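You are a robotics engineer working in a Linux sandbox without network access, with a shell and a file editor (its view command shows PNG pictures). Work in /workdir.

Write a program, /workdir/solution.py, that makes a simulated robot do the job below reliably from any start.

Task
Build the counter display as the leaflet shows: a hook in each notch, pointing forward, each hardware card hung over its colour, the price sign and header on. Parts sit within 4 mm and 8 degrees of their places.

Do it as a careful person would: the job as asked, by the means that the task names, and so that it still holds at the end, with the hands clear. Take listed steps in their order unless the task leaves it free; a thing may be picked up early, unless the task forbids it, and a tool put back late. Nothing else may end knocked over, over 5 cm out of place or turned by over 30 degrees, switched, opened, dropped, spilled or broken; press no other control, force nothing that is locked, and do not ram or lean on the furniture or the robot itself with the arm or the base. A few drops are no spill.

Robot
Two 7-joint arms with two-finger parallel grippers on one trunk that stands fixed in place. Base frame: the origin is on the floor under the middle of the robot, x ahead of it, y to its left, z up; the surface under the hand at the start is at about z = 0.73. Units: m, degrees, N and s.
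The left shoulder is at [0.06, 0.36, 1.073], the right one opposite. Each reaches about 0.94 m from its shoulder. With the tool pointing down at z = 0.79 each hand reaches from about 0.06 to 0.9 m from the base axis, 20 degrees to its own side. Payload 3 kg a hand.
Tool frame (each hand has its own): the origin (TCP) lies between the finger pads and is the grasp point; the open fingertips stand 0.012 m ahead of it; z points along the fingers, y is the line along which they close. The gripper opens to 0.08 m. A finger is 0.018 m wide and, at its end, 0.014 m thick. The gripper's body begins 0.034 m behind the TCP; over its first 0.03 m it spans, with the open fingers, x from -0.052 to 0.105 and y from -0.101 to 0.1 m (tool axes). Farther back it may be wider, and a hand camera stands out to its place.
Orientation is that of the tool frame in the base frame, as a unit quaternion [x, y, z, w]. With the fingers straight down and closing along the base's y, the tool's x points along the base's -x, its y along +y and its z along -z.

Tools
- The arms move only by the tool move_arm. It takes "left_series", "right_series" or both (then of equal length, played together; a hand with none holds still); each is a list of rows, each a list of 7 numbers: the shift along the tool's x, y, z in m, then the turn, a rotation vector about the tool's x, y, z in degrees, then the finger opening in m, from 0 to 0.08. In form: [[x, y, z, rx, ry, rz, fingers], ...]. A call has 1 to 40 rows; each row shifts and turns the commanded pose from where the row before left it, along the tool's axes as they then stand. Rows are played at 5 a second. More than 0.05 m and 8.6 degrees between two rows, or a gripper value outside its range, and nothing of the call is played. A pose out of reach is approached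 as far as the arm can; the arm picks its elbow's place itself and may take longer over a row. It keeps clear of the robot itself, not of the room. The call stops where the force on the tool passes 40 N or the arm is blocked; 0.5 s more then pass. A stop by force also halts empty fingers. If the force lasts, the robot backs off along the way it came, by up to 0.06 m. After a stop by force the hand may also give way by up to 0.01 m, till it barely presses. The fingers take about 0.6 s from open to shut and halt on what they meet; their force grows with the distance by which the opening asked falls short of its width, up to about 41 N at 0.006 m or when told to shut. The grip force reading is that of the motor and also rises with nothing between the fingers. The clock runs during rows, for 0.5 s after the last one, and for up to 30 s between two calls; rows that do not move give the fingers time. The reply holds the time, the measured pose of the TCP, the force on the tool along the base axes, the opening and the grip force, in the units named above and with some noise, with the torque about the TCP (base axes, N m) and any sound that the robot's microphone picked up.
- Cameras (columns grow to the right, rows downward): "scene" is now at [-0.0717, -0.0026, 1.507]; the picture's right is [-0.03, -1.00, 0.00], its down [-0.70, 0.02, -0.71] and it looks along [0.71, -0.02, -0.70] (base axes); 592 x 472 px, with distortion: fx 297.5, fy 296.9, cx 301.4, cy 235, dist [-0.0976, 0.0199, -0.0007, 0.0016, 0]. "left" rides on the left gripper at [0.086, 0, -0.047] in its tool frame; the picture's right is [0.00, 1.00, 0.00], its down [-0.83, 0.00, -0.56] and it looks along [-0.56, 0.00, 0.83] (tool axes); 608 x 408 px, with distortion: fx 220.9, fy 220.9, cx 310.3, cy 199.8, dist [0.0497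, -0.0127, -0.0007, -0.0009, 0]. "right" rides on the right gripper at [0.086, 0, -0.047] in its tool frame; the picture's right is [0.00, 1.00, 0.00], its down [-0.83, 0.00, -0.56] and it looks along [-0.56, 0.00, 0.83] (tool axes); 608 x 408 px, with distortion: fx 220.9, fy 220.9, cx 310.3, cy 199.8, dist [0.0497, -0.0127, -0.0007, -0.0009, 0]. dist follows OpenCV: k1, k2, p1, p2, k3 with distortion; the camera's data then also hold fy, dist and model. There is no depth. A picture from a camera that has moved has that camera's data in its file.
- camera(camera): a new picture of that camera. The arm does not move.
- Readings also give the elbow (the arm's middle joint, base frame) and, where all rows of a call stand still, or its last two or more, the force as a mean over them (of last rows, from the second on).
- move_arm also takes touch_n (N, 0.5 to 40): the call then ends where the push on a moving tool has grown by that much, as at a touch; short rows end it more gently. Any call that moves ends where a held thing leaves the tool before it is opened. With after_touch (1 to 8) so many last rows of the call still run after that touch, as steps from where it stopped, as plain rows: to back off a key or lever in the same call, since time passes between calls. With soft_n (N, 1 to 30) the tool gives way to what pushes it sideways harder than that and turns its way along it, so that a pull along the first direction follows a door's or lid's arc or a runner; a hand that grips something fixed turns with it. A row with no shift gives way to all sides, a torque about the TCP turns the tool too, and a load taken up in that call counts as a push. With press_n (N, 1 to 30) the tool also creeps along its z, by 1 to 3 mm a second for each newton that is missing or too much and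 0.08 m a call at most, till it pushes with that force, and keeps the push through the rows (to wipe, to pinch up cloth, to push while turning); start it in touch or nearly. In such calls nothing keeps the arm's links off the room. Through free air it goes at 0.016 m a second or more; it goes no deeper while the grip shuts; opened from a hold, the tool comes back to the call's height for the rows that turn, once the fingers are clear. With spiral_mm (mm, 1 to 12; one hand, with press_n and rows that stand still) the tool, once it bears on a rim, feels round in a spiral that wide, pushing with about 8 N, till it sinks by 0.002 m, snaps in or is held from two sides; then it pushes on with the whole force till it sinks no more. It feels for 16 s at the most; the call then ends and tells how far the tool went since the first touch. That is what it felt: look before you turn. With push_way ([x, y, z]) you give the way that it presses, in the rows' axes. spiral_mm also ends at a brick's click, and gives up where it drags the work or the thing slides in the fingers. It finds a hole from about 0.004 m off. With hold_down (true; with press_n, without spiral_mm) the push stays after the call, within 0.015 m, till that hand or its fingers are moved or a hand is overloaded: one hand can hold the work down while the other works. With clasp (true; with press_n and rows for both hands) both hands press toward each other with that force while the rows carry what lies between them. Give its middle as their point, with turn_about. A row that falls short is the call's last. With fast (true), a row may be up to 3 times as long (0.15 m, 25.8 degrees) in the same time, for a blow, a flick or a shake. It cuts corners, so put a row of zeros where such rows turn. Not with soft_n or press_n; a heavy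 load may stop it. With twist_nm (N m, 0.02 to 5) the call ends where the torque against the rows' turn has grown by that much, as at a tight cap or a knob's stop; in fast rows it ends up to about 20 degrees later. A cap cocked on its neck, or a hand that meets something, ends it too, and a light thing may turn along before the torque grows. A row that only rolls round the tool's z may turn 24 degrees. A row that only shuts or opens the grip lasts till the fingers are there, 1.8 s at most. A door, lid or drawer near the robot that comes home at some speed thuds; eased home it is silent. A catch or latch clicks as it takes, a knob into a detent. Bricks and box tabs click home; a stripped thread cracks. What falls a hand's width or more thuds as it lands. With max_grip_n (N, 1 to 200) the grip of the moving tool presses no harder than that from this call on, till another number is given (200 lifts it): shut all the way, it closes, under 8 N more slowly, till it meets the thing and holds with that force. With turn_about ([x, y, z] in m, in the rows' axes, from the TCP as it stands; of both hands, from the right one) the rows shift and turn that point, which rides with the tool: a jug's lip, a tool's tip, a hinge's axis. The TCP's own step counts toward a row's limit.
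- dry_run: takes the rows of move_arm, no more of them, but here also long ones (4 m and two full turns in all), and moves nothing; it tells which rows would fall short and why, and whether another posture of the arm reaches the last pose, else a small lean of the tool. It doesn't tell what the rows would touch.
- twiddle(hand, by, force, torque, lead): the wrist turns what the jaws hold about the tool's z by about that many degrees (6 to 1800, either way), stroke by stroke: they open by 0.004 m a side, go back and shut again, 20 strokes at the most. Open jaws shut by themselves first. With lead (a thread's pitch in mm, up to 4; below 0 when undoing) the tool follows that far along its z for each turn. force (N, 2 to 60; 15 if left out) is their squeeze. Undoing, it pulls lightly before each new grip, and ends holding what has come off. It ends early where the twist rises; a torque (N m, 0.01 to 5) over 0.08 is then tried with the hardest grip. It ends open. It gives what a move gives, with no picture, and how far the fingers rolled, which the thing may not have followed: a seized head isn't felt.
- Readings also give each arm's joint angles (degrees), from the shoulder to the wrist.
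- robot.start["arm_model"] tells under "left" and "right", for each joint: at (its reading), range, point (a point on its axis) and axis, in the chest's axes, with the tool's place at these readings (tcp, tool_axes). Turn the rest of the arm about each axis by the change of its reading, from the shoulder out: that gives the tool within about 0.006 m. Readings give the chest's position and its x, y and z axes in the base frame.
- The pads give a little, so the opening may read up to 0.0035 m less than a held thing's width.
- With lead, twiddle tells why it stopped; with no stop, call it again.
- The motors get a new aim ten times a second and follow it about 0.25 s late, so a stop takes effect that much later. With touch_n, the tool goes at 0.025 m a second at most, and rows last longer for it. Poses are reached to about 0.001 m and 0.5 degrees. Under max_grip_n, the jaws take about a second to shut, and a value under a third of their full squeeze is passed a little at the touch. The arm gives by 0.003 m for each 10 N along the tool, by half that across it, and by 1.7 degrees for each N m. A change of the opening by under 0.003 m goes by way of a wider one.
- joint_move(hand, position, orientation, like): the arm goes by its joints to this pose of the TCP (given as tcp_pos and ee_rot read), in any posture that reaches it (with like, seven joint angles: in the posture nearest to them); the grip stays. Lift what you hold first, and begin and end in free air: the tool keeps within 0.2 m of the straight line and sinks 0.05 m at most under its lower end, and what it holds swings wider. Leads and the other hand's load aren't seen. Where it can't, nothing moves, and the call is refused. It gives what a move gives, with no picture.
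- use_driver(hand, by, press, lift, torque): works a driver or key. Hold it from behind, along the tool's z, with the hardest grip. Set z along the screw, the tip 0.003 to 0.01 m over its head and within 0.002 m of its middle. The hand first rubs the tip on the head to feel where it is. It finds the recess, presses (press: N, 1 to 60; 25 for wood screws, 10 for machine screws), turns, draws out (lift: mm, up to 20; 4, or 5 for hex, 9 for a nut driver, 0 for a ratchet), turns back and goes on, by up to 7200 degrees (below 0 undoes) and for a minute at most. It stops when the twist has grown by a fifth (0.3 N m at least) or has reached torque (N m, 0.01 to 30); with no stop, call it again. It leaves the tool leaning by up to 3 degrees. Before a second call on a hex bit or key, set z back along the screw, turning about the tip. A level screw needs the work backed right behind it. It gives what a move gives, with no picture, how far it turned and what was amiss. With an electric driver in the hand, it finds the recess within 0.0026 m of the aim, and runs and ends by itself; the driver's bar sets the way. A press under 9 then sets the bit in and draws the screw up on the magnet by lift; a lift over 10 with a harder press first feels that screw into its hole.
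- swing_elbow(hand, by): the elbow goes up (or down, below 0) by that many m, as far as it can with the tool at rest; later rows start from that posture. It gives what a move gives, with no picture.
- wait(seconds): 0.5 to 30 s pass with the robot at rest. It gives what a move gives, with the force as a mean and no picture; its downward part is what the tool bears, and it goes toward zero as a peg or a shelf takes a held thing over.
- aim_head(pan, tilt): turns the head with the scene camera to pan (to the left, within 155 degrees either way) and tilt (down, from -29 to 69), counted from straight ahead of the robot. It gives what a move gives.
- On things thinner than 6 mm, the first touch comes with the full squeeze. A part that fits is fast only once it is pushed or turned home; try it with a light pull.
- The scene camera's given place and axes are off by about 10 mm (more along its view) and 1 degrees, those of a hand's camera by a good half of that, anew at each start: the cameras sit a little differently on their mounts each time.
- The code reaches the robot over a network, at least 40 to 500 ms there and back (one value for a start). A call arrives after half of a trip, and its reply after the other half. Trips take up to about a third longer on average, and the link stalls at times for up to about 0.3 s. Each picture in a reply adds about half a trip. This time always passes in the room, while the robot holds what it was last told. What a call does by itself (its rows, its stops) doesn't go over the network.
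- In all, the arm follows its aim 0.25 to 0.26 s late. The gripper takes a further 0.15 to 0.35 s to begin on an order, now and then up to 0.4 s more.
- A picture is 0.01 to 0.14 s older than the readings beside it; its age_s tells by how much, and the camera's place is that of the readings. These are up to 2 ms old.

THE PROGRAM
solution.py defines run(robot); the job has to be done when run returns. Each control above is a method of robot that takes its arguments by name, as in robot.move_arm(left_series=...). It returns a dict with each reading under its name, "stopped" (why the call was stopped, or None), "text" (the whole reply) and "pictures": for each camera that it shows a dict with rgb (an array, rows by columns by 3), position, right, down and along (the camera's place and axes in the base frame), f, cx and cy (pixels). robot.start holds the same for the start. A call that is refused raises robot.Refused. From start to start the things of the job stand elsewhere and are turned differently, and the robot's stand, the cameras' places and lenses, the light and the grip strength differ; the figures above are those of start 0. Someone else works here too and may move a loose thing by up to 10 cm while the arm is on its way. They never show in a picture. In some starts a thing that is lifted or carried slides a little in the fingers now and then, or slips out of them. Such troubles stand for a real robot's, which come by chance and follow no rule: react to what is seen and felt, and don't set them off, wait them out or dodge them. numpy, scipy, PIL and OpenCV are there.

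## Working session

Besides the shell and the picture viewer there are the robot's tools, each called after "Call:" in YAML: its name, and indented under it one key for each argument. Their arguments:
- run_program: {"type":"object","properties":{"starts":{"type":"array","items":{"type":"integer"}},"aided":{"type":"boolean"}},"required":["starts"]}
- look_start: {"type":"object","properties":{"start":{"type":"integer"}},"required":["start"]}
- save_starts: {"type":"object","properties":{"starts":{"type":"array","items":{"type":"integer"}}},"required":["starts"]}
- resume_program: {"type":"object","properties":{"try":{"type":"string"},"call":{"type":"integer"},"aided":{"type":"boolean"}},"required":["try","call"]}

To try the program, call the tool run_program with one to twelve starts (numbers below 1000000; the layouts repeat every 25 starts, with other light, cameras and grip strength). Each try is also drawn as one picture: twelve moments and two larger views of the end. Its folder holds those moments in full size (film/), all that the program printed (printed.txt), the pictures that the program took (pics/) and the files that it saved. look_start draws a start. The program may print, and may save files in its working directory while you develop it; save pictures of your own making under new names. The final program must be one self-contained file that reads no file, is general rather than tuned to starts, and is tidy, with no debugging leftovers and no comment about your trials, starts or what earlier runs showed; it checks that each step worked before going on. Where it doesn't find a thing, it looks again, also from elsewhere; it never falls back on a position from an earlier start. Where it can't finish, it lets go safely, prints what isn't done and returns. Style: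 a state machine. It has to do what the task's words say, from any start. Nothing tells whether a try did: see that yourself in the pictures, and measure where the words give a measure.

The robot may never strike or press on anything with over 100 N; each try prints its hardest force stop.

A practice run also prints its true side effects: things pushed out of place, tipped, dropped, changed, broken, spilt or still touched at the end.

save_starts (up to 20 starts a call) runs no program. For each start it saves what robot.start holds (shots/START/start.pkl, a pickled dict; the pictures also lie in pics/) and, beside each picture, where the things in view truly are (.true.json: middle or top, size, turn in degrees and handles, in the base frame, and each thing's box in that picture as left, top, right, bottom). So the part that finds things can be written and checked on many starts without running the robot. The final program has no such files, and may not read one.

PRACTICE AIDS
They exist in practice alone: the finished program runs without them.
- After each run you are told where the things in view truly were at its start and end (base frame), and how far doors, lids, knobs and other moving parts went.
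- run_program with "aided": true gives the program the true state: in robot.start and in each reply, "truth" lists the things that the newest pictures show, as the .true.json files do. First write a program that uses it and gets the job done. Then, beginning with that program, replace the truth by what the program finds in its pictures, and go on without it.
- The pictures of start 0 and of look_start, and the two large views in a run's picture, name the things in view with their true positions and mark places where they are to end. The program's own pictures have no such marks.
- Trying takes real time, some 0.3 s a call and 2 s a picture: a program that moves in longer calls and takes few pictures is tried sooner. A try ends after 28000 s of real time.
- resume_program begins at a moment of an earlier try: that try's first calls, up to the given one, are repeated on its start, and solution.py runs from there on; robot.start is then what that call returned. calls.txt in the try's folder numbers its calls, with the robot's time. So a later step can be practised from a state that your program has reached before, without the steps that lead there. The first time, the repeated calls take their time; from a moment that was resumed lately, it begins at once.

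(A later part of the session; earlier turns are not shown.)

```bash
cd /workdir; cat src/a_geom.py src/b_kin.py src/c_shape.py
```

```text
import copy
import enum
import functools
import itertools

import cv2
import numpy as np
from scipy.optimize import least_squares
from scipy.spatial import ConvexHull
from scipy.spatial.transform import Rotation

X, Y, Z = np.eye(3)


# ---------------------------------------------------------------- rigid motions

def unit(v):
    v = np.asarray(v, float)
    return v / np.maximum(np.linalg.norm(v, axis=-1, keepdims=True), 1e-12)


def pose(position=(0, 0, 0), rotation=None):
    T = np.eye(4)
    T[:3, 3] = position
    if rotation is not None:
        T[:3, :3] = rotation
    return T


def shift(x=0.0, y=0.0, z=0.0):
    return pose((x, y, z))


def turn(axis, degrees):
    return pose(rotation=Rotation.from_rotvec(unit(axis) * np.radians(degrees)).as_matrix())


def twist(v):
    """Pose from a shift and a rotation vector, or a stack of them."""
    T = np.tile(np.eye(4), v.shape[:-1] + (1, 1))
    T[..., :3, :3], T[..., :3, 3] = Rotation.from_rotvec(v[..., 3:]).as_matrix(), v[..., :3]
    return T


def spread_of(shifts, turns):
    """Sizes of a twist, from mm and degrees."""
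    return np.r_[np.ones(3) * shifts / 1000, np.radians(np.ones(3) * turns)]


def untwist(T):
    return np.r_[T[:3, 3], Rotation.from_matrix(T[:3, :3]).as_rotvec()]


def inv(T):
    out = np.zeros_like(T)
    out[..., :3, :3] = np.swapaxes(T[..., :3, :3], -1, -2)
    out[..., :3, 3] = -np.einsum("...ij,...j->...i", out[..., :3, :3], T[..., :3, 3])
    out[..., 3, 3] = 1
    return out


def apply(T, points):
    return np.asarray(points) @ T[:3, :3].T + T[:3, 3]


def moved(T, offset):
    """The pose shifted along the base axes."""
    out = T.copy()
    out[..., :3, 3] += offset
    return out


def gap(A, B):
    """Distance (m) and angle (degrees) between two poses."""
    cosine = (np.trace(A[:3, :3].T @ B[:3, :3]) - 1) / 2
    return float(np.linalg.norm(A[:3, 3] - B[:3, 3])), float(np.degrees(np.arccos(np.clip(cosine, -1, 1))))


def between(A, B, share):
    rotation = Rotation.from_matrix(A[:3, :3].T @ B[:3, :3]).as_rotvec()
    return pose(A[:3, 3] + share * (B[:3, 3] - A[:3, 3]),
                A[:3, :3] @ Rotation.from_rotvec(rotation * share).as_matrix())


def angle(a, b):
    return float(np.degrees(np.arccos(np.clip(unit(a) @ unit(b), -1, 1))))


def frame(position, z, x):
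    """Pose with the given z axis whose x axis is as near as possible to x."""
    z = unit(z)
    x = unit(np.asarray(x, float) - z * (z @ x))
    return pose(position, np.column_stack([x, np.cross(z, x), z]))


def cross(a, b):
    return np.stack([a[..., 1] * b[..., 2] - a[..., 2] * b[..., 1],
                     a[..., 2] * b[..., 0] - a[..., 0] * b[..., 2],
                     a[..., 0] * b[..., 1] - a[..., 1] * b[..., 0]], -1)


def rotation_vectors(R):
    """Rotation vectors of a stack of rotation matrices."""
    v = 0.5 * np.stack([R[:, 2, 1] - R[:, 1, 2], R[:, 0, 2] - R[:, 2, 0], R[:, 1, 0] - R[:, 0, 1]], -1)
    sine = np.linalg.norm(v, axis=1)
    cosine = (np.trace(R, axis1=1, axis2=2) - 1) / 2
    return v * (np.arctan2(sine, cosine) / np.maximum(sine, 1e-9))[:, None]


# ---------------------------------------------------------------- arm kinematics

class Chain:
    """Kinematics of one arm; every method takes a stack of postures (radians)."""

    def __init__(self, model, chest):
        axes, points = [], []
        T = chest
        for axis, point, at in zip(model["axis"], model["point"], model["at"]):
            axes.append(T[:3, :3] @ unit(axis))
            points.append(apply(T, point))
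            T = T @ pose(point) @ turn(axis, -at) @ pose(-np.array(point))
        self.axes, self.points = np.array(axes), np.array(points)
        self.home = T @ pose(model["tcp"], Rotation.from_matrix(np.array(model["tool_axes"]).T).as_matrix())
        self.low, self.high = np.radians(model["range"]).T
        self.shoulder = self.points[1]
        self.skew = np.array([np.cross(np.eye(3), a) for a in self.axes])
        self.skew2 = self.skew @ self.skew
        self.inward = np.sign(self.axes[0, 2])
        elbow, wrist = self.points[[3, 5]]
        balls = [(4, elbow + share * (wrist - elbow) + side * self.axes[5], 0.062)
                 for share in (0, 0.25, 0.5, 0.75, 1) for side in ((-0.06, 0, 0.06) if share > 0.4 else (0,))]
        back = apply(self.home, (0, 0, -0.207))
        balls += [(5, back + out * self.home[:3, 2], 0.052) for out in (-0.03, 0.01, 0.05)]
        self.ball_links, self.ball_points, self.ball_radii = map(np.array, zip(*balls))

    def links(self, Q):
        """Displacement of each link from the zero posture."""
        R = np.eye(3) + np.sin(Q)[..., None, None] * self.skew + (1 - np.cos(Q))[..., None, None] * self.skew2
        T = np.zeros(Q.shape + (4, 4))
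        T[..., :3, :3] = R
        T[..., :3, 3] = self.points - np.einsum("nkij,kj->nki", R, self.points)
        T[..., 3, 3] = 1
        for k in range(1, 7):
            T[:, k] = T[:, k - 1] @ T[:, k]
        return T

    def tool(self, Q):
        return self.links(Q)[:, 6] @ self.home

    def balls(self, Q):
        """Centres of the balls that cover the forearm and the wrist."""
        L = self.links(Q)[:, self.ball_links]
        return np.einsum("nkij,kj->nki", L[..., :3, :3], self.ball_points) + L[..., :3, 3]

    def strain(self, Q):
        """Grows as joints near their stops, the arm straightens or the elbow sinks."""
        near = np.degrees(np.minimum(Q - self.low, self.high - Q))
        near[:, 3] -= 20
        elbow = self.balls(Q)[:, 0, 2] - self.shoulder[2]
        return (np.maximum(1 - near / 30, 0) ** 2).sum(1) + np.maximum(0.08 - elbow, 0) * 3 + 0.1 * np.abs(Q[:, 2])

    def ease(self, targets):
        """A quick guess at how well the arm reaches tool poses: 0 at best, minus infinity if too far."""
        along_tool = targets[..., :3, 2]
        arm = targets[..., :3, 3] - 0.207 * along_tool - self.shoulder
        ahead = (arm * along_tool).sum(-1)
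        length = np.linalg.norm(arm, axis=-1)
        stretch = np.hypot(ahead, np.sqrt(np.maximum(length ** 2 - ahead ** 2, 0)) - 0.088)
        ease = (-np.maximum(stretch - 0.66, 0) * 10 - np.maximum(-ahead / length - 0.1, 0) * 2
                - np.maximum(along_tool[..., 2] + 0.3, 0))
        return np.where((stretch < 0.717) & (ahead > -0.75 * length), ease, -np.inf)

    def seeds(self, targets):
        """Several elbow-up postures to start from for each target: (targets, seeds, joints)."""
        way = targets[:, :3, 3] - 0.2 * targets[:, :3, 2] - self.shoulder
        Q = np.tile(np.radians([[0, 35, 0, 90, roll, 45, -45] for roll in (0, -65, 65, -135, 135)]), (len(targets), 1, 1))
        Q[..., 0] = self.inward * np.arctan2(way[:, 1], way[:, 0])[:, None]
        spins = np.radians(np.arange(-195, 110, 30))
        trials = np.repeat(Q[:, :, None], len(spins), 2)
        trials[..., 6] = spins
        R = self.tool(trials.reshape(-1, 7))[:, :3, :3].reshape(*trials.shape[:3], 3, 3)
        Q[..., 6] = spins[np.einsum("nskij,nij->nsk", R, targets[:, :3, :3]).argmax(2)]
        return Q

    def solve(self, targets, seeds, rounds=40):
        """Postures near the seeds that reach the targets, and which of them do."""
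        Q = np.array(seeds, float)
        targets = np.broadcast_to(targets, (len(Q), 4, 4))
        low, high = self.low + np.radians(5), self.high - np.radians(5)
        low[3], high[5] = np.radians((35, 125))
        lever = 0.25
        live = np.arange(len(Q))
        reached = np.zeros(len(Q), bool)
        for _ in range(rounds):
            q = Q[live] = np.clip(Q[live], low, high)
            L = self.links(q)
            T = L[:, 6] @ self.home
            spin = rotation_vectors(targets[live, :3, :3] @ T[:, :3, :3].transpose(0, 2, 1))
            error = np.hstack([targets[live, :3, 3] - T[:, :3, 3], lever * spin])
            size = np.linalg.norm(error, axis=1)
            reached[live] = size < 2e-4
            going = size >= 2e-4
            if not going.any():
                break
            live, q, L, T, error, size = (a[going] for a in (live, q, L, T, error, size))
            axes = np.einsum("nkij,kj->nki", L[..., :3, :3], self.axes)
            points = np.einsum("nkij,kj->nki", L[..., :3, :3], self.points) + L[..., :3, 3]
            J = np.concatenate([cross(axes, T[:, None, :3, 3] - points), lever * axes], 2)
            damping = (1e-5 + 0.05 * size ** 2)[:, None, None] * np.eye(6)
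            free = np.ones_like(q)
            for _ in range(2):
                W = J * free[..., None]
                step = (W @ np.linalg.solve(W.transpose(0, 2, 1) @ W + damping, error[..., None]))[..., 0]
                free = free * ~(((q <= low) & (step < 0)) | ((q >= high) & (step > 0)))
            Q[live] = q + step * np.minimum(1, 0.5 / np.maximum(np.abs(step).max(1, keepdims=True), 1e-9))
        return Q, reached


# ---------------------------------------------------------------- solids

Paint = enum.IntEnum("Paint", "ANY BOARD TABLE TEAL ORANGE BROWN WHITE BLACK STEEL RED YELLOW BLUE GREEN DIGITS", start=0)


def box(x, y, z):
    """Middle and half size (m) of a box given by its extents in mm; one number means plus and minus."""
    spans = np.array([(-s, s) if np.isscalar(s) else sorted(s) for s in (x, y, z)]) / 1000
    return spans.mean(1), (spans[:, 1] - spans[:, 0]) / 2


def tube(x, y, outer, inner, z):
    """The four walls of an upright rectangular tube; half sizes in mm."""
    (ox, oy), (ix, iy) = outer, inner
    return [box((x + s * ix, x + s * ox), (y - oy, y + oy), z) for s in (-1, 1)] + \
           [box((x - ox, x + ox), (y + s * iy, y + s * oy), z) for s in (-1, 1)]


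def along(a, b, spacing):
    count = max(1, round(np.linalg.norm(b - a) / spacing))
    return a + (b - a) * (np.arange(count)[:, None] + 0.5) / count


def separation(A, a, B, b):
    """Gap within each pair of boxes (poses and half sizes) along its best separating axis."""
    R = A[:, :3, :3].transpose(0, 2, 1) @ B[:, :3, :3]
    t = np.einsum("nij,ni->nj", A[:, :3, :3], B[:, :3, 3] - A[:, :3, 3])
    S = np.abs(R)
    faces_a = np.abs(t) - a - np.einsum("nij,nj->ni", S, b)
    faces_b = np.abs(np.einsum("nij,ni->nj", R, t)) - b - np.einsum("nij,ni->nj", S, a)
    i, j = [1, 2, 0], [2, 0, 1]
    edges = (np.abs(t[:, j, None] * R[:, i] - t[:, i, None] * R[:, j])
             - a[:, i, None] * S[:, j] - a[:, j, None] * S[:, i]
             - b[:, None, i] * S[:, :, j] - b[:, None, j] * S[:, :, i])
    sine = np.sqrt(np.maximum(1 - R ** 2, 1e-9))
    edges = np.where(sine > 0.05, edges / sine, -1).reshape(-1, 9)
    return np.hstack([faces_a, faces_b, edges]).max(1)


class Boxes:
    """A set of boxes, for distances and lines of sight."""

    def __init__(self, poses=(), halves=(), paints=Paint.ANY):
        self.poses = np.array(poses, float).reshape(-1, 4, 4)
        self.halves = np.array(halves, float).reshape(-1, 3)
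        self.paints = np.zeros(len(self.halves), int) + paints

    def __add__(self, other):
        return Boxes(np.concatenate([self.poses, other.poses]), np.concatenate([self.halves, other.halves]),
                     np.concatenate([self.paints, other.paints]))

    def __len__(self):
        return len(self.halves)

    def only(self, which):
        return Boxes(self.poses[which], self.halves[which], self.paints[which])

    def grown(self, by):
        return Boxes(self.poses, self.halves + by, self.paints)

    def carried(self, T):
        return Boxes(T @ self.poses, self.halves, self.paints)

    def corners(self):
        signs = np.array(list(itertools.product((-1, 1), repeat=3)))
        return (signs * self.halves[:, None]) @ self.poses[:, :3, :3].transpose(0, 2, 1) + self.poses[:, None, :3, 3]

    def gaps(self, poses, other, most):
        """Least gap to the other boxes when these are carried to each of the poses, capped at `most`."""
        least = np.full(len(poses), float(most))
        if not len(poses) or not len(self) or not len(other):
            return least
        mine = (poses[:, None] @ self.poses).reshape(-1, 4, 4)
        halves = np.tile(self.halves, (len(poses), 1))
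        extent = np.einsum("nij,nj->ni", np.abs(mine[:, :3, :3]), halves) + most
        low, high = mine[:, :3, 3] - extent, mine[:, :3, 3] + extent
        corners = other.corners()
        their_low, their_high = corners.min(1), corners.max(1)
        near = np.flatnonzero(((their_low < high.max(0)) & (their_high > low.min(0))).all(1))
        close = np.ones((len(mine), len(near)), bool)
        for k in range(3):
            close &= (low[:, k, None] < their_high[near, k]) & (high[:, k, None] > their_low[near, k])
        n, m = np.nonzero(close)
        np.minimum.at(least, n // len(self), separation(mine[n], halves[n], other.poses[near[m]], other.halves[near[m]]))
        return least

    def local(self, points):
        """Each point in the frame of each box: (points, boxes, 3)."""
        R = self.poses[:, :3, :3]
        flat = points @ R.transpose(1, 0, 2).reshape(3, -1)
        return flat.reshape(len(points), -1, 3) - np.einsum("bi,bij->bj", self.poses[:, :3, 3], R)

    def distances(self, points):
        """Signed distance of each point from each box."""
        d = np.abs(self.local(points)) - self.halves
        out = np.maximum(d, 0)
        deepest = np.maximum(np.maximum(d[..., 0], d[..., 1]), d[..., 2])
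        return np.sqrt(np.einsum("pbi,pbi->pb", out, out)) + np.minimum(deepest, 0)

    def distance(self, points):
        return self.distances(points).min(1) if len(self) else np.ones(len(points))

    def hide(self, points, eye):
        """Which points lie behind a box as seen from the eye."""
        if not len(self) or not len(points):
            return np.zeros(len(points), bool)
        start = self.local(points)
        way = self.local(eye[None]) - start
        way[np.abs(way) < 1e-9] = 1e-9
        a, b = (-self.halves - start) / way, (self.halves - start) / way
        enter, leave = np.minimum(a, b).max(2), np.maximum(a, b).min(2)
        return ((enter < leave) & (leave > 0) & (enter < 1)).any(1)


def boxes_of(*boxes, paint=Paint.ANY):
    return Boxes([pose(middle) for middle, _ in boxes], [half for _, half in boxes], paint)


def painted(groups):
    return sum((boxes_of(*boxes, paint=paint) for paint, boxes in groups.items()), Boxes())


class Shape:
    """A rigid thing made of painted boxes, steel rods and clear boxes, with prints and lines on it.

    It holds points on its edges (with their tangents) and on its skin (with their normals and paints)."""

    def __init__(self, bodies, prints=(), lines=(), rods=(), clear=(), spacing=0.003):
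        self.opaque, prints = painted(bodies), painted(dict(prints))
        rods = [(np.array(a) / 1000, np.array(b) / 1000, r / 1000) for a, b, r in rods]
        bars = Boxes([frame((a + b) / 2, b - a, Y) for a, b, _ in rods],
                     [(r, r, np.linalg.norm(b - a) / 2) for a, b, r in rods], Paint.STEEL)
        self.solid = self.opaque + bars + boxes_of(*clear)
        self.shown = self.opaque + bars + prints
        edges = [self.box_edges(T[:3, 3], half, spacing) for T, half in zip(self.opaque.poses, self.opaque.halves)]
        edges = np.concatenate(edges)
        edges = [edges[np.unique(np.round(edges / 1e-4), axis=0, return_index=True)[1]]]
        rims = [(a, b, side * r) for a, b, r in rods for side in (-1, 1)]
        for a, b, r in [(np.array(a) / 1000, np.array(b) / 1000, 0) for a, b in lines] + rims:
            points = along(a, b, spacing)
            edges.append(np.c_[points, np.tile(unit(b - a), (len(points), 1)), np.full(len(points), r)])
        edges = np.concatenate(edges)
        self.points, self.tangents, self.radii = edges[:, :3], edges[:, 3:6], edges[:, 6]
        self.spacing = spacing
        self.skin, self.normals, self.paints, self.area = self.scatter(3000)
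        corners = self.solid.corners().reshape(-1, 3)
        self.corners = corners[ConvexHull(corners).vertices]
        self.low, self.high = self.corners.min(0), self.corners.max(0)
        self.middle = (self.low + self.high) / 2

    def box_edges(self, middle, half, spacing):
        """Points on those edges of one box that are also edges of the whole."""
        found = []
        for k in range(3):
            t, u, v = np.roll(np.eye(3), -k, 0)
            for su, sv in itertools.product((-1, 1), repeat=2):
                corner = middle + half * (su * u + sv * v)
                points = along(corner - half * t, corner + half * t, spacing)
                filled = sum(self.opaque.distance(points + 5e-5 * (a * u + b * v)) < 1e-9
                             for a, b in itertools.product((-1, 1), repeat=2))
                points = points[filled % 2 == 1]
                found.append(np.c_[points, np.tile(t, (len(points), 1)), np.zeros(len(points))])
        return np.concatenate(found)

    def scatter(self, count):
        """Points strewn over the outer faces, with their normals and paints, and the area that each stands for."""
        random = np.random.default_rng(0)
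        halves = self.shown.halves
        areas = 8 * halves.prod(1, keepdims=True) / halves
        which, axis = np.divmod(random.choice(areas.size, count, p=areas.ravel() / areas.sum()), 3)
        normals = np.eye(3)[axis] * random.choice((-1, 1), (count, 1))
        points = np.where(normals == 0, random.uniform(-1, 1, (count, 3)), normals) * halves[which]
        R, middles = self.shown.poses[which, :3, :3], self.shown.poses[which, :3, 3]
        points, normals = np.einsum("nij,nj->ni", R, points) + middles, np.einsum("nij,nj->ni", R, normals)
        outer = self.shown.distance(points + 5e-5 * normals) > 0
        return points[outer], normals[outer], self.shown.paints[which][outer], areas.sum() / count
```

```bash
cd /workdir; cat src/d_kit.py
```

```text
# ---------------------------------------------------------------- the hand and the kit (sizes in mm)

FINGER_SPARE = 0.004
STANDOFF = 0.06


HAND_BODY = boxes_of(box(19, 101, (-50, -35)), box(24, 103, (-105, -46)), box((-53, -20), 20, (-80, -36)),
                     box((76, 114), 17, (-84, -42)), box((20, 95), 10, (-108, -70)), box(44, 100, (-150, -104)))


def finger_boxes(opening):
    steps = (((0, 14.6), (-6, 12.5)), ((5, 20), (-14, -1)), ((9, 26), (-26, -11)), ((10, 27), (-42, -20)))
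    return boxes_of(*[box(9 + (z[1] < -5), side * (500 * opening + np.array(y)), z) for side in (-1, 1) for y, z in steps])


def hand_boxes(opening, sweep=0.0, margin=0.0):
    """Fingers, palm and wrist in the tool frame, drawn back by `sweep`; `margin` pads all but the fingers."""
    hand = finger_boxes(opening) + HAND_BODY.grown(margin)
    return Boxes(moved(hand.poses, -Z * sweep / 2), hand.halves + Z * sweep / 2)


class Grips:
    """Ways to hold a part, one row for each.

    poses, widths: the tool in the part's frame and the width held, with the fingers shut
    takes, spans: the same for the open fingers, before the part has turned into line with them
    points: where the part is pinched; merits: how well; firm: whether well enough to fit it in its place
    """

    def __init__(self, **columns):
        vars(self).update(columns)

    def __len__(self):
        return len(self.widths)

    def __add__(self, other):
        return Grips(**{name: np.concatenate([column, vars(other)[name]]) for name, column in vars(self).items()})

    def only(self, which):
        return Grips(**{name: column[which] for name, column in vars(self).items()})

    def but(self, **columns):
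        return Grips(**{**vars(self), **columns})

    def taking(self):
        return self.but(poses=self.takes, widths=self.spans)

    def gaps(self, T, obstacles, most, sweep=STANDOFF):
        """Room that the open hand has on its way to or from each grip on a part at T."""
        room = np.zeros(len(self))
        for width in np.unique(self.widths):
            these = self.widths == width
            hand = hand_boxes(min(width + 2 * FINGER_SPARE, 0.08), sweep, 0.004)
            room[these] = hand.gaps(T @ self.poses[these], obstacles, most)
        return room


def plain_grips(poses, widths, merits, points, firm):
    return Grips(poses=poses, widths=widths, takes=poses, spans=widths, merits=merits, points=points, firm=firm)


class Kind:
    """A kind of part.

    holds: (point, closing axis, width, merit) of the places where the fingers may take it
    twins: the motions that leave it looking the same
    stable, shaky: those of its axes that may point up; it is set aside only with a stable one up
    """

    def __init__(self, name, shape, holds, twins, stable, shaky):
        self.name, self.shape, self.holds = name, shape, holds
        self.twins = [np.eye(4)] + twins
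        self.rests = np.array([self.resting(up) for up in (*stable, *shaky)])
        self.stable = self.rests[:len(stable)]

    def resting(self, up):
        """Its pose on a level surface, with its middle over the origin."""
        T = inv(frame(self.shape.middle, up, np.roll(up, 1)))
        return moved(T, -Z * apply(T, self.shape.corners)[:, 2].min())

    def grips(self):
        pad = np.array([(x, 0, z) for x in np.linspace(-8, 8, 13) for z in np.linspace(-5, 11, 13)]) / 1000
        found = []
        for point, axis, width, merit in self.holds:
            point, width = np.array(point) / 1000, width / 1000
            facing = frame(point, np.roll(axis, 1), np.roll(axis, 2))
            poses = np.array([facing @ turn(Y, degrees) @ shift(z=depth) for degrees in range(0, 360, 15)
                              for depth in np.arange(-16, 2, 1.2) / 1000])
            touched = np.einsum("nij,pj->npi", poses[:, :3, :3], pad + Y * (width / 2 - 4e-4)) + poses[:, None, :3, 3]
            touched = (self.shape.solid.distance(touched.reshape(-1, 3)) < 0).reshape(len(poses), -1)
            count = touched.sum(1)
            centre = touched @ pad / np.maximum(count, 1)[:, None]
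            spread = np.sqrt(np.maximum(touched @ (pad ** 2).sum(1) / np.maximum(count, 1) - (centre ** 2).sum(1), 0))
            bite = np.where(touched, 0.012 - pad[:, 2], 0).max(1)
            merits = merit + spread / 0.006 + np.minimum(bite, 0.012) / 0.012
            firm = (count >= 4) & (spread > 0.002) & (bite > 0.003) & (merit > -1)
            free = (count >= 3) & (hand_boxes(width + 0.001, 0, 0.004).gaps(poses, self.shape.solid, 0.001) > 3e-4)
            found += [(poses[k] @ turn(Z, roll), width, merits[k], point, firm[k])
                      for k in np.flatnonzero(free) for roll in (0, 180)]
        grips = plain_grips(*map(np.array, zip(*found)))
        return grips.only(grips.gaps(np.eye(4), self.shape.solid, 0.001) > 3e-4)


def polygon(corners):
    return list(zip(corners, np.roll(corners, 1, 0)))


def card_shape(colour):
    turns = np.radians(np.arange(0, 360, 30))
    lines = []
    for x in (-1.15, 1.15):
        lines += polygon(np.c_[np.full(len(turns), x), 5.3 * np.cos(turns), HOLE_Z + 5.3 * np.sin(turns)])
        lines += [((x, -23, z), (x, 23, z)) for z in (14, 23)]
    return Shape({colour: [box(1, 23, 46)]},
                 {Paint.TEAL: [box(1.1, 23, (14, 23))],
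                  Paint.ANY: [box(1.1, 4.5, (HOLE_Z - 4.5, HOLE_Z + 4.5)), box(1.1, 11, (-30, 6))]},
                 lines, clear=[box(7, 15.5, (-34.2, 10.2))])


HALF_TURN = [turn(Z, 180)]
POST_Y = (-150, 150)
NOTCH_Y = (-102, -34, 34, 102)
PATCHES = {Paint.RED: 102, Paint.YELLOW: 34, Paint.BLUE: -34, Paint.GREEN: -102}
PATCH_X, PLINTH_TOP, SOCKET_X, SLOT_X = 55, 16, 85, 23
SHOULDER, BAR_HEIGHT, HOLE_Z = 150, 20, 32

POST = Kind("post", Shape({Paint.BROWN: [box(9, 9, (0, SHOULDER)), box(6, 6, (SHOULDER, 187)), box(4.7, 4.7, (187, 190))]}),
            [((0, 0, z), axis, 18, -abs(z - 95) / 300) for z in (25, 70, 100, 130) for axis in (X, Y)]
            + [((0, 0, 172), axis, 12, -0.4) for axis in (X, Y)],
            [turn(Z, degrees) for degrees in (90, 180, 270)], [X], [Z])

PRICE = Kind("price sign", Shape({Paint.WHITE: [box(2, 35, (0, 42))]},
                                 {Paint.ANY: [box(2.1, 28, (29, 37))], Paint.DIGITS: [box(2.1, 17, (8, 26))]}),
             [((0, y, 32), X, 4, -abs(y) / 100) for y in (-20, 0, 20)] + [((0, 0, z), Y, 70, -0.3) for z in (18, 31)],
             HALF_TURN, [], [Z, X, Y])

CROSSBAR = Kind("crossbar", Shape({Paint.WHITE: [box(7, 138, (0, BAR_HEIGHT))]
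                                   + [wall for y in POST_Y for wall in tube(0, y, (12, 12), (6.5, 6.5), (0, BAR_HEIGHT))]
                                   + [box(7, (y + s * 10, y + s * 13), (BAR_HEIGHT, 24)) for y in NOTCH_Y for s in (-1, 1)]}),
                [((0, y, 11), X, 14, -abs(y) / 250) for y in (-118, -68, -34, 0, 34, 68, 118)]
                + [((0, y, 11), X, 24, -0.8) for y in POST_Y]
                + [((0, y, 10), Z, 20, -0.2 - abs(y) / 250) for y in (-68, 0, 68)],
                HALF_TURN, [Z, X], [-Z])

HEADER = Kind("header", Shape({Paint.TEAL: [box(3, 138, (17, 66))],
                               Paint.ORANGE: [box(12, (y - 12, y + 12), (0, 30)) for y in POST_Y]}),
              [((0, y, 54), X, 6, -abs(y) / 250) for y in (-110, -70, -35, 0, 35, 70, 110)]
              + [((0, y, 41.5), Z, 49, -0.2 - abs(y) / 250) for y in (-70, 0, 70)],
              HALF_TURN, [Z], [X])

HOOK = Kind("hook", Shape({Paint.BLACK: [box(10.5, 8, (21, 24)), box((7.6, 10.5), 8, (0, 21)), box((-10.5, -7.6), 8, (0, 21))]},
                          rods=[((-10.5, 0, 3.3), (-59, 0, 3.3), 1.6), ((-59, 0, 3.3), (-68, 0, 8.8), 1.6)],
                          spacing=0.002),
            [((0, 0, 17), Y, 16, 0), ((0, 0, 15), X, 21, 0), ((0, 0, 12), Z, 24, -1.5)], [], [Z, Y, -Y], [-Z])

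CARD = Kind("card", card_shape(Paint.ANY),
            [((0, 0, z), Y, 46, 0) for z in (-34, -14, 6)] + [((0, 0, 32), Y, 46, -1)] + [((x, 0, -12), Y, 31, 0) for x in (-4, 4)]
            + [((x, y, -12), Z, 44.4, -0.1) for x in (-4, 4) for y in (-8, 8)],
            HALF_TURN, [X], [Z, -Z, Y])

PLINTH = Shape({Paint.TEAL: [box((7.5, 116.5), 169.5, (0, PLINTH_TOP))],
                Paint.ORANGE: [wall for y in POST_Y for wall in tube(SOCKET_X, y, (14.3, 14.3), (11.3, 11.3), (PLINTH_TOP, 52))]
                + tube(SLOT_X, 0, (6.6, 40), (2.8, 36.5), (PLINTH_TOP, 24.6))},
               {colour: [box((PATCH_X - 11, PATCH_X + 11), (y - 21, y + 21), (PLINTH_TOP, PLINTH_TOP + 1))]
                for colour, y in PATCHES.items()},
               [line for y in PATCHES.values() for line in polygon([(PATCH_X + 11 * a, y + 21 * b, PLINTH_TOP + 1.01)
                                                                    for a, b in ((-1, -1), (1, -1), (1, 1), (-1, 1))])],
               spacing=0.004)

BOARD = Shape({Paint.BOARD: [box(170, 440, (-10, 0))]}, {Paint.WHITE: [box((-165, -150), (320, 431), (0, 0.1))]}, spacing=0.01)
HOLDERS = boxes_of(*[wall for y in (240, 320) for wall in tube(100, y, (17.7, 17.7), (11, 11), (0, 22.4))],
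                   *[box((x - 5.5, x + 5.5), (y - 29, y + 29), (0, 10.5)) for x in (-12, 84) for y in (-255, -345)],
                   *tube(-100, -300, (6, 41), (3, 37), (0, 10.3)),
                   *[box((-85, -35), (y - 5, y + 5), (0, 8)) for y in (-68, 68)], paint=Paint.BROWN)
TABLE = boxes_of(box((-210, 550), 600, (-60, -10)), paint=Paint.TABLE)
STAND = [box((3, 45), 210, (25, 220)), box((45, 100), 210, (55, 140))]
LEAFLET = Shape({Paint.WHITE: [box((0, 3), 210, (0, 297))]}, {Paint.WHITE: STAND}, clear=STAND, spacing=0.01)
LEAFLET_LEAN = 30
```

```bash
cd /workdir; cat src/e_view.py src/f_world.py
```

```text
# ---------------------------------------------------------------- pictures and edge fitting

# Each paint as it looks in shade and in full light, with the light made neutral.
PALETTE = {Paint.BOARD: ((121, 99, 65), (148, 125, 88)), Paint.TABLE: ((70, 81, 70), (82, 102, 94)),
           Paint.TEAL: ((29, 38, 34), (44, 61, 63)), Paint.ORANGE: ((45, 12, 3), (120, 50, 20)),
           Paint.BROWN: ((54, 34, 17), (84, 59, 36)), Paint.WHITE: ((137, 127, 105), (189, 187, 171)),
           Paint.BLACK: ((20, 17, 14), (34, 33, 32)), Paint.STEEL: ((96, 81, 63), (136, 123, 107)),
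           Paint.RED: ((154, 24, 20), (142, 52, 50)), Paint.YELLOW: ((201, 169, 26), (190, 167, 60)),
           Paint.BLUE: ((33, 70, 150), (56, 86, 148)), Paint.GREEN: ((38, 102, 48), (60, 110, 70)),
           Paint.DIGITS: ((105, 40, 32), (150, 112, 98))}


def colour_features(rgb):
    """Brightness, red against green and yellow against blue, all as logarithms."""
    return np.log(np.float32(rgb) + 6) @ np.float32([[1 / 3, 1, 0.5], [1 / 3, -1, 0.5], [1 / 3, 0, -1]])


def colour_model(paint):
    """Middle of a paint's colours and the matrix that scales their scatter to one."""
    if paint is Paint.ANY:
        return np.float32([4.3, 0, 0.2]), np.diag(np.float32([1.2, 3, 2.5]))
    dull, bright = colour_features(PALETTE[paint])
    middle, span = (dull + bright) / 2, (bright - dull) / 2
    vivid = 1 + np.linalg.norm(middle[1:])
    scatter = np.diag([0.25, 0.04 * vivid, 0.06 * vivid]) ** 2 + np.outer(span, span)
    return middle, np.linalg.cholesky(np.linalg.inv(scatter)).astype(np.float32)


MIDDLES, SCALES = map(np.array, zip(*map(colour_model, Paint)))


def given_pose(picture):
    axes = np.column_stack([picture["right"], picture["down"], picture["along"]])
    return pose(picture["position"], Rotation.from_matrix(axes).as_matrix())


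class Lens:
    """A camera; `correction` tells how it truly sits, relative to the place that its pictures give."""

    def __init__(self, picture):
        self.height, self.width = picture["rgb"].shape[:2]
        self.focus = np.array([picture["f"], picture.get("fy", picture["f"])])
        self.centre = np.array([picture["cx"], picture["cy"]])
        self.dist = np.array(picture.get("dist", np.zeros(5)), float)
        self.correction, self.balance = np.eye(4), np.zeros(3, np.float32)
        pixels = np.stack(np.meshgrid(np.arange(0, self.width, 2), np.arange(0, self.height, 2)), -1) + 0.5
        self.grid = np.ascontiguousarray(self.rays(pixels).T.reshape(3, *pixels.shape[:2]), np.float32)

    def rays(self, pixels):
        matrix = np.array([[self.focus[0], 0, self.centre[0]], [0, self.focus[1], self.centre[1]], [0, 0, 1]])
        flat = cv2.undistortPoints(np.asarray(pixels, float).reshape(-1, 1, 2), matrix, self.dist)[:, 0]
        return unit(np.c_[flat, np.ones(len(flat))])

    def project(self, x, y, z):
        """Columns and rows of points in the camera's frame, and which of them fall inside the picture."""
        k1, k2, p1, p2, k3 = self.dist.tolist()
        (fx, fy), (cx, cy) = self.focus.tolist(), self.centre.tolist()
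        depth = np.maximum(z, 1e-3)
        x, y = x / depth, y / depth
        r2 = np.minimum(x * x + y * y, 3.5)
        radial = 1 + r2 * (k1 + r2 * (k2 + r2 * k3)) + 2 * (p1 * y + p2 * x)
        u, v = (x * radial + p2 * r2) * fx + cx, (y * radial + p1 * r2) * fy + cy
        return u, v, (z > 0.015) & (u > 2) & (v > 2) & (u < self.width - 3) & (v < self.height - 3)


class View:
    """One picture; `blockers` are the parts of the robot that it may show."""

    def __init__(self, picture, lens, blockers=Boxes()):
        self.rgb = np.ascontiguousarray(picture["rgb"][..., :3])
        self.given, self.lens, self.blockers = given_pose(picture), lens, blockers
        self.tone = cv2.GaussianBlur((np.float32(self.rgb) / 255) ** 1.6, (0, 0), 0.5)
        self.costs = self.least_costs = None

    @property
    def camera(self):
        return self.given @ self.lens.correction

    @property
    def eye(self):
        return self.camera[:3, 3]

    def project(self, points):
        """Pixels of points in the base frame, and which of them fall inside the picture."""
        C = self.camera
        u, v, inside = self.lens.project(*np.moveaxis((points - C[:3, 3]) @ C[:3, :3], -1, 0))
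        return np.stack([u, v], -1), inside

    def on_level(self, pixels, z):
        rays = self.lens.rays(pixels) @ self.camera[:3, :3].T
        return self.eye + rays * ((z - self.eye[2]) / np.minimum(rays[:, 2], -1e-3))[:, None]

    def weigh_colours(self, known):
        """Find how badly each paint explains each pixel; what is known to be in view sets the white balance."""
        features = colour_features(self.rgb)
        paints = self.render(known + self.blockers)[1]
        plain = np.isin(paints, (Paint.BOARD, Paint.TABLE, Paint.TEAL))
        if plain.sum() > 1500:
            self.lens.balance = np.median(features[::2, ::2][plain] - MIDDLES[paints[plain]], axis=0)
        features = np.ascontiguousarray((features.reshape(-1, 3) - self.lens.balance).T)
        density = np.array([scale.diagonal().prod() * (1 + ((scale.T @ (features - middle[:, None])) ** 2).sum(0) / 5) ** -4
                            for middle, scale in zip(MIDDLES, SCALES)])
        self.costs = np.int8(-16 * np.log(0.05 + density / density.mean(0)))
        self.costs[Paint.ANY] = 0
        self.least_costs = self.costs.min(0)
        streak = np.linalg.norm(colour_features(self.rgb) - colour_features(cv2.medianBlur(self.rgb, 11)), axis=2)
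        streak = cv2.GaussianBlur(np.minimum(streak / 0.25, 1), (0, 0), 0.8).ravel()
        self.costs[Paint.STEEL] = np.minimum(self.costs[Paint.STEEL], self.least_costs + 30 - 90 * streak)

    def seen_edges(self, shape, T, others):
        """Which points on the edges of a placed shape this view shows."""
        points, tangents = self.edges(shape, T)
        shown = np.flatnonzero(self.project(points)[1] & (np.abs((tangents * unit(points - self.eye)).sum(1)) < 0.95))
        if len(shown):
            reach = np.linalg.norm(others.halves, axis=1) + np.linalg.norm(shape.high - shape.low) / 2
            sight = along(self.eye, apply(T, shape.middle), 0.03)
            others = others.only(np.linalg.norm(others.poses[:, None, :3, 3] - sight, axis=2).min(1) < reach + 0.015)
            shown = shown[~(shape.opaque.carried(T).grown(-1e-4) + others).hide(points[shown], self.eye)]
        return shown

    def edges(self, shape, T, which=slice(None)):
        """Points on the edges of a placed shape, those of rods on their rims as seen from here, and their tangents."""
        points, tangents = apply(T, shape.points[which]), shape.tangents[which] @ T[:3, :3].T
        return points + unit(cross(tangents, points - self.eye)) * shape.radii[which, None], tangents

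    def match(self, points, tangents, reach):
        """Search across each projected edge for a step in colour, up to `reach` pixels away.

        Gives the step's offset (pixels), its clarity (0 to 1), the offset's slopes with the point's place,
        and the edge's scale (pixels to the metre)."""
        pixels = self.project(points[:, None] + 1e-5 * np.eye(4, 3, -1))[0]
        pixels, slopes = pixels[:, 0], (pixels[:, 1:] - pixels[:, :1]) / 1e-5
        way = np.einsum("nji,nj->ni", slopes, tangents)
        scale, way = np.linalg.norm(way, axis=1), unit(way)
        normal = np.c_[-way[:, 1], way[:, 0]]
        steps = np.arange(-np.ceil(2 * reach) - 3, np.ceil(2 * reach) + 4) / 2
        profile = 0
        for side in (-1, 0, 1):
            at = (pixels[:, None] + side * way[:, None] + steps[:, None] * normal[:, None]).astype(np.float32)
            profile = profile + cv2.remap(self.tone, at, None, cv2.INTER_CUBIC, borderMode=cv2.BORDER_REPLICATE) / 3
        change = profile[:, 2:] - profile[:, :-2]
        contrast = np.linalg.norm(change / (np.abs(profile[:, 1:-1]) + 0.015) ** 0.7, axis=2)[:, 1:-1]
        change = np.linalg.norm(change, axis=2)
        left, mid, right = change[:, :-2], change[:, 1:-1], change[:, 2:]
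        steps = steps[2:-2]
        contrast *= (mid >= left) & (mid > right)
        best = (np.arange(len(points)), (contrast * np.exp(-(steps / reach) ** 2)).argmax(1))
        left, mid, right, contrast = left[best], mid[best], right[best], contrast[best]
        offset = steps[best[1]] + 0.25 * np.clip((right - left) / np.maximum(2 * mid - left - right, 1e-9), -1, 1)
        return offset, contrast ** 2 / (contrast ** 2 + 0.13 ** 2), np.einsum("ni,nji->nj", normal, slopes), scale

    def render(self, boxes):
        """Distance and paint of the nearest box at every second pixel."""
        C = self.camera
        size = np.array(self.lens.grid.shape[1:])
        depth, paints = np.full(size, np.inf, np.float32), np.zeros(size, np.uint8)
        corners = boxes.corners()
        pixels = self.project(corners)[0][..., ::-1] / 2
        ahead = (corners - C[:3, 3]) @ C[:3, 2] > 0.01
        pad = 2 + 0.03 * np.ptp(pixels, axis=1).max(1, keepdims=True)
        whole = ~ahead.all(1, keepdims=True)
        lows = np.clip(np.where(whole, 0, pixels.min(1) - pad), 0, size).astype(int)
        highs = np.clip(np.where(whole, size, pixels.max(1) + pad), 0, size).astype(int)
        for k in np.flatnonzero(ahead.any(1) & (lows < highs).all(1)):
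            window = np.s_[lows[k, 0]:highs[k, 0], lows[k, 1]:highs[k, 1]]
            seen_from = (inv(boxes.poses[k]) @ C).astype(np.float32)
            pace = 1 / (np.tensordot(seen_from[:3, :3], self.lens.grid[(slice(None), *window)], 1) + np.float32(1e-12))
            middle, span = -seen_from[:3, 3, None, None] * pace, np.abs(pace) * np.float32(boxes.halves[k, :, None, None])
            enter, leave = (middle - span).max(0), (middle + span).min(0)
            hit = (enter < leave) & (enter > 0) & (enter < depth[window])
            depth[window][hit], paints[window][hit] = enter[hit], boxes.paints[k]
        return depth, paints


def twist_slopes(T, points, slopes):
    """How measures with these slopes at the points change as a twist of the frame T carries the points along."""
    slopes = slopes @ T[:3, :3]
    return np.c_[slopes, cross(apply(inv(T), points), slopes)]


class Guess:
    """A shape's pose that may be off by a twist of the frame `anchor` of about the size `spread`."""

    def __init__(self, shape, T, spread, anchor=None):
        self.shape, self.first, self.spread = shape, T, spread
        self.anchor = pose(apply(T, shape.middle)) if anchor is None else anchor
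        self.change, self.covariance = np.zeros(6), np.diag(spread ** 2)
        self.edge_length = self.edge_support = 0.0

    def changed(self, change):
        return self.anchor @ twist(change) @ inv(self.anchor) @ self.first

    @property
    def pose(self):
        return self.changed(self.change)

    def doubt(self, points):
        """The greatest uncertainty (m) in the place of any of these points of the shape."""
        slopes = twist_slopes(self.anchor, np.repeat(apply(self.pose, points), 3, 0), np.tile(np.eye(3), (len(points), 1)))
        return float(np.sqrt(((slopes @ self.covariance) * slopes).sum(1).reshape(-1, 3).sum(1).max()))


def adjust(guesses, views, others, reaches=(3, 2, 2, 1.5, 1.2), lenses=(), steady=()):
    """Fit the guesses, and how the named lenses sit, to the edges in the views.

    Each view may be slightly off as well, except the steady ones, which set the frame."""
    spreads = np.array([guess.spread for guess in guesses] + [spread_of(20, 2)] * len(lenses)
                       + [spread_of(0.4, 0.05) * (0.1 if view in steady else 1) for view in views])
    state = np.zeros_like(spreads)
    state[:len(guesses)] = [guess.change for guess in guesses]
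    drifting = [copy.copy(view) for view in views]
    corrections = [lens.correction for lens in lenses]
    shown = {}
    for stage, reach in enumerate(reaches):
        H = np.diag(spreads.ravel() ** -2)
        pull = -H @ state.ravel()
        for k, guess in enumerate(guesses):
            T = guess.pose
            guess.edge_length = guess.edge_support = 0.0
            around = sum((other.shape.shown.carried(other.pose) for other in guesses if other is not guess), others)
            for n, view in enumerate(drifting):
                if stage in (0, len(reaches) // 2):
                    shown[k, n] = view.seen_edges(guess.shape, T, around.grown(-4e-4) + view.blockers)
                if not len(shown[k, n]):
                    continue
                points, tangents = view.edges(guess.shape, T, shown[k, n])
                offset, clarity, slopes, scale = view.match(points, tangents, reach)
                length = scale * guess.shape.spacing
                guess.edge_length += length.sum()
                guess.edge_support += length @ (clarity * np.exp(-(offset / 0.9) ** 2))
                weights = 2 * np.minimum(length, 4) * clarity / (1 + (offset / (0.3 * reach)) ** 2) / (1 + (scale / 1500) ** 2)
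                A = np.zeros((len(points), *state.shape))
                A[:, k] = twist_slopes(guess.anchor @ twist(guess.change), points, slopes)
                A[:, n - len(views)] = -twist_slopes(view.camera, points, slopes)
                if view.lens in lenses:
                    A[:, len(guesses) + lenses.index(view.lens)] = A[:, n - len(views)]
                A = A.reshape(len(points), -1)
                H += A.T @ (A * weights[:, None])
                pull += A.T @ (weights * offset)
        covariance = np.linalg.inv(H)
        state += (covariance @ pull).reshape(-1, 6)
        for k, guess in enumerate(guesses):
            guess.change, guess.covariance = state[k].copy(), covariance[6 * k:6 * k + 6, 6 * k:6 * k + 6]
        for lens, correction, change in zip(lenses, corrections, state[len(guesses):]):
            lens.correction = correction @ twist(change)
        for view, original, change in zip(drifting, views, state[-len(views):]):
            view.given = original.given @ twist(change)


# ---------------------------------------------------------------- what is known of the table

class Trouble(Exception):
    """A step did not go as planned."""


class Dropped(Trouble):
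    """The held part has left the fingers."""


class Part:
    def __init__(self, kind, colour=None):
        self.kind, self.colour = kind, colour
        self.shape = card_shape(colour) if colour else kind.shape
        self.name = f"{colour.name.lower()} {kind.name}" if colour else kind.name
        self.pose = None
        self.place = None

    @property
    def solid(self):
        return self.shape.solid.carried(self.pose)

    @property
    def middle(self):
        return apply(self.pose, self.shape.middle)


class World:
    """The board's pose, the leaflet and the parts; a pose is None while it is not known."""

    def __init__(self):
        self.board = None
        self.leaflet = Part(Kind("leaflet", LEAFLET, [], [], [], []))
        self.parts = ([Part(kind) for kind in (CROSSBAR, HEADER, POST, POST, PRICE)]
                      + [Part(CARD, colour) for colour in PATCHES] + [Part(HOOK) for _ in NOTCH_Y])

    def of_kind(self, kind):
        return [part for part in self.parts if part.kind is kind]

    def known(self, *without):
        return [part for part in (self.leaflet, *self.parts) if part.pose is not None and part not in without]

    def ground(self):
        return (TABLE + BOARD.solid).carried(self.board)

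    def sunk(self, shape, poses):
        """How deep the shape reaches into the board or the table at each pose."""
        on_board = np.float32(inv(self.board) @ poses)
        x, y, z = (on_board[:, :3, :3] @ np.float32(shape.corners.T) + on_board[:, :3, 3:]).transpose(1, 0, 2)
        inside = np.minimum(BOARD.high[0] - np.abs(x), BOARD.high[1] - np.abs(y))
        return np.maximum(np.where(inside > 0, np.minimum(inside, -z), -1), BOARD.low[2] - z).max(1)

    def things(self, *without):
        """All that stands on the board and the table."""
        return sum((part.solid for part in self.known(*without)), (HOLDERS + PLINTH.solid).carried(self.board))

    def obstacles(self, *without):
        return self.ground() + self.things(*without)

    def drawn(self, *without):
        """All that is known, as a camera sees it."""
        return sum((part.shape.shown.carried(part.pose) for part in self.known(*without)),
                   (TABLE + BOARD.shown + HOLDERS + PLINTH.shown).carried(self.board))
```

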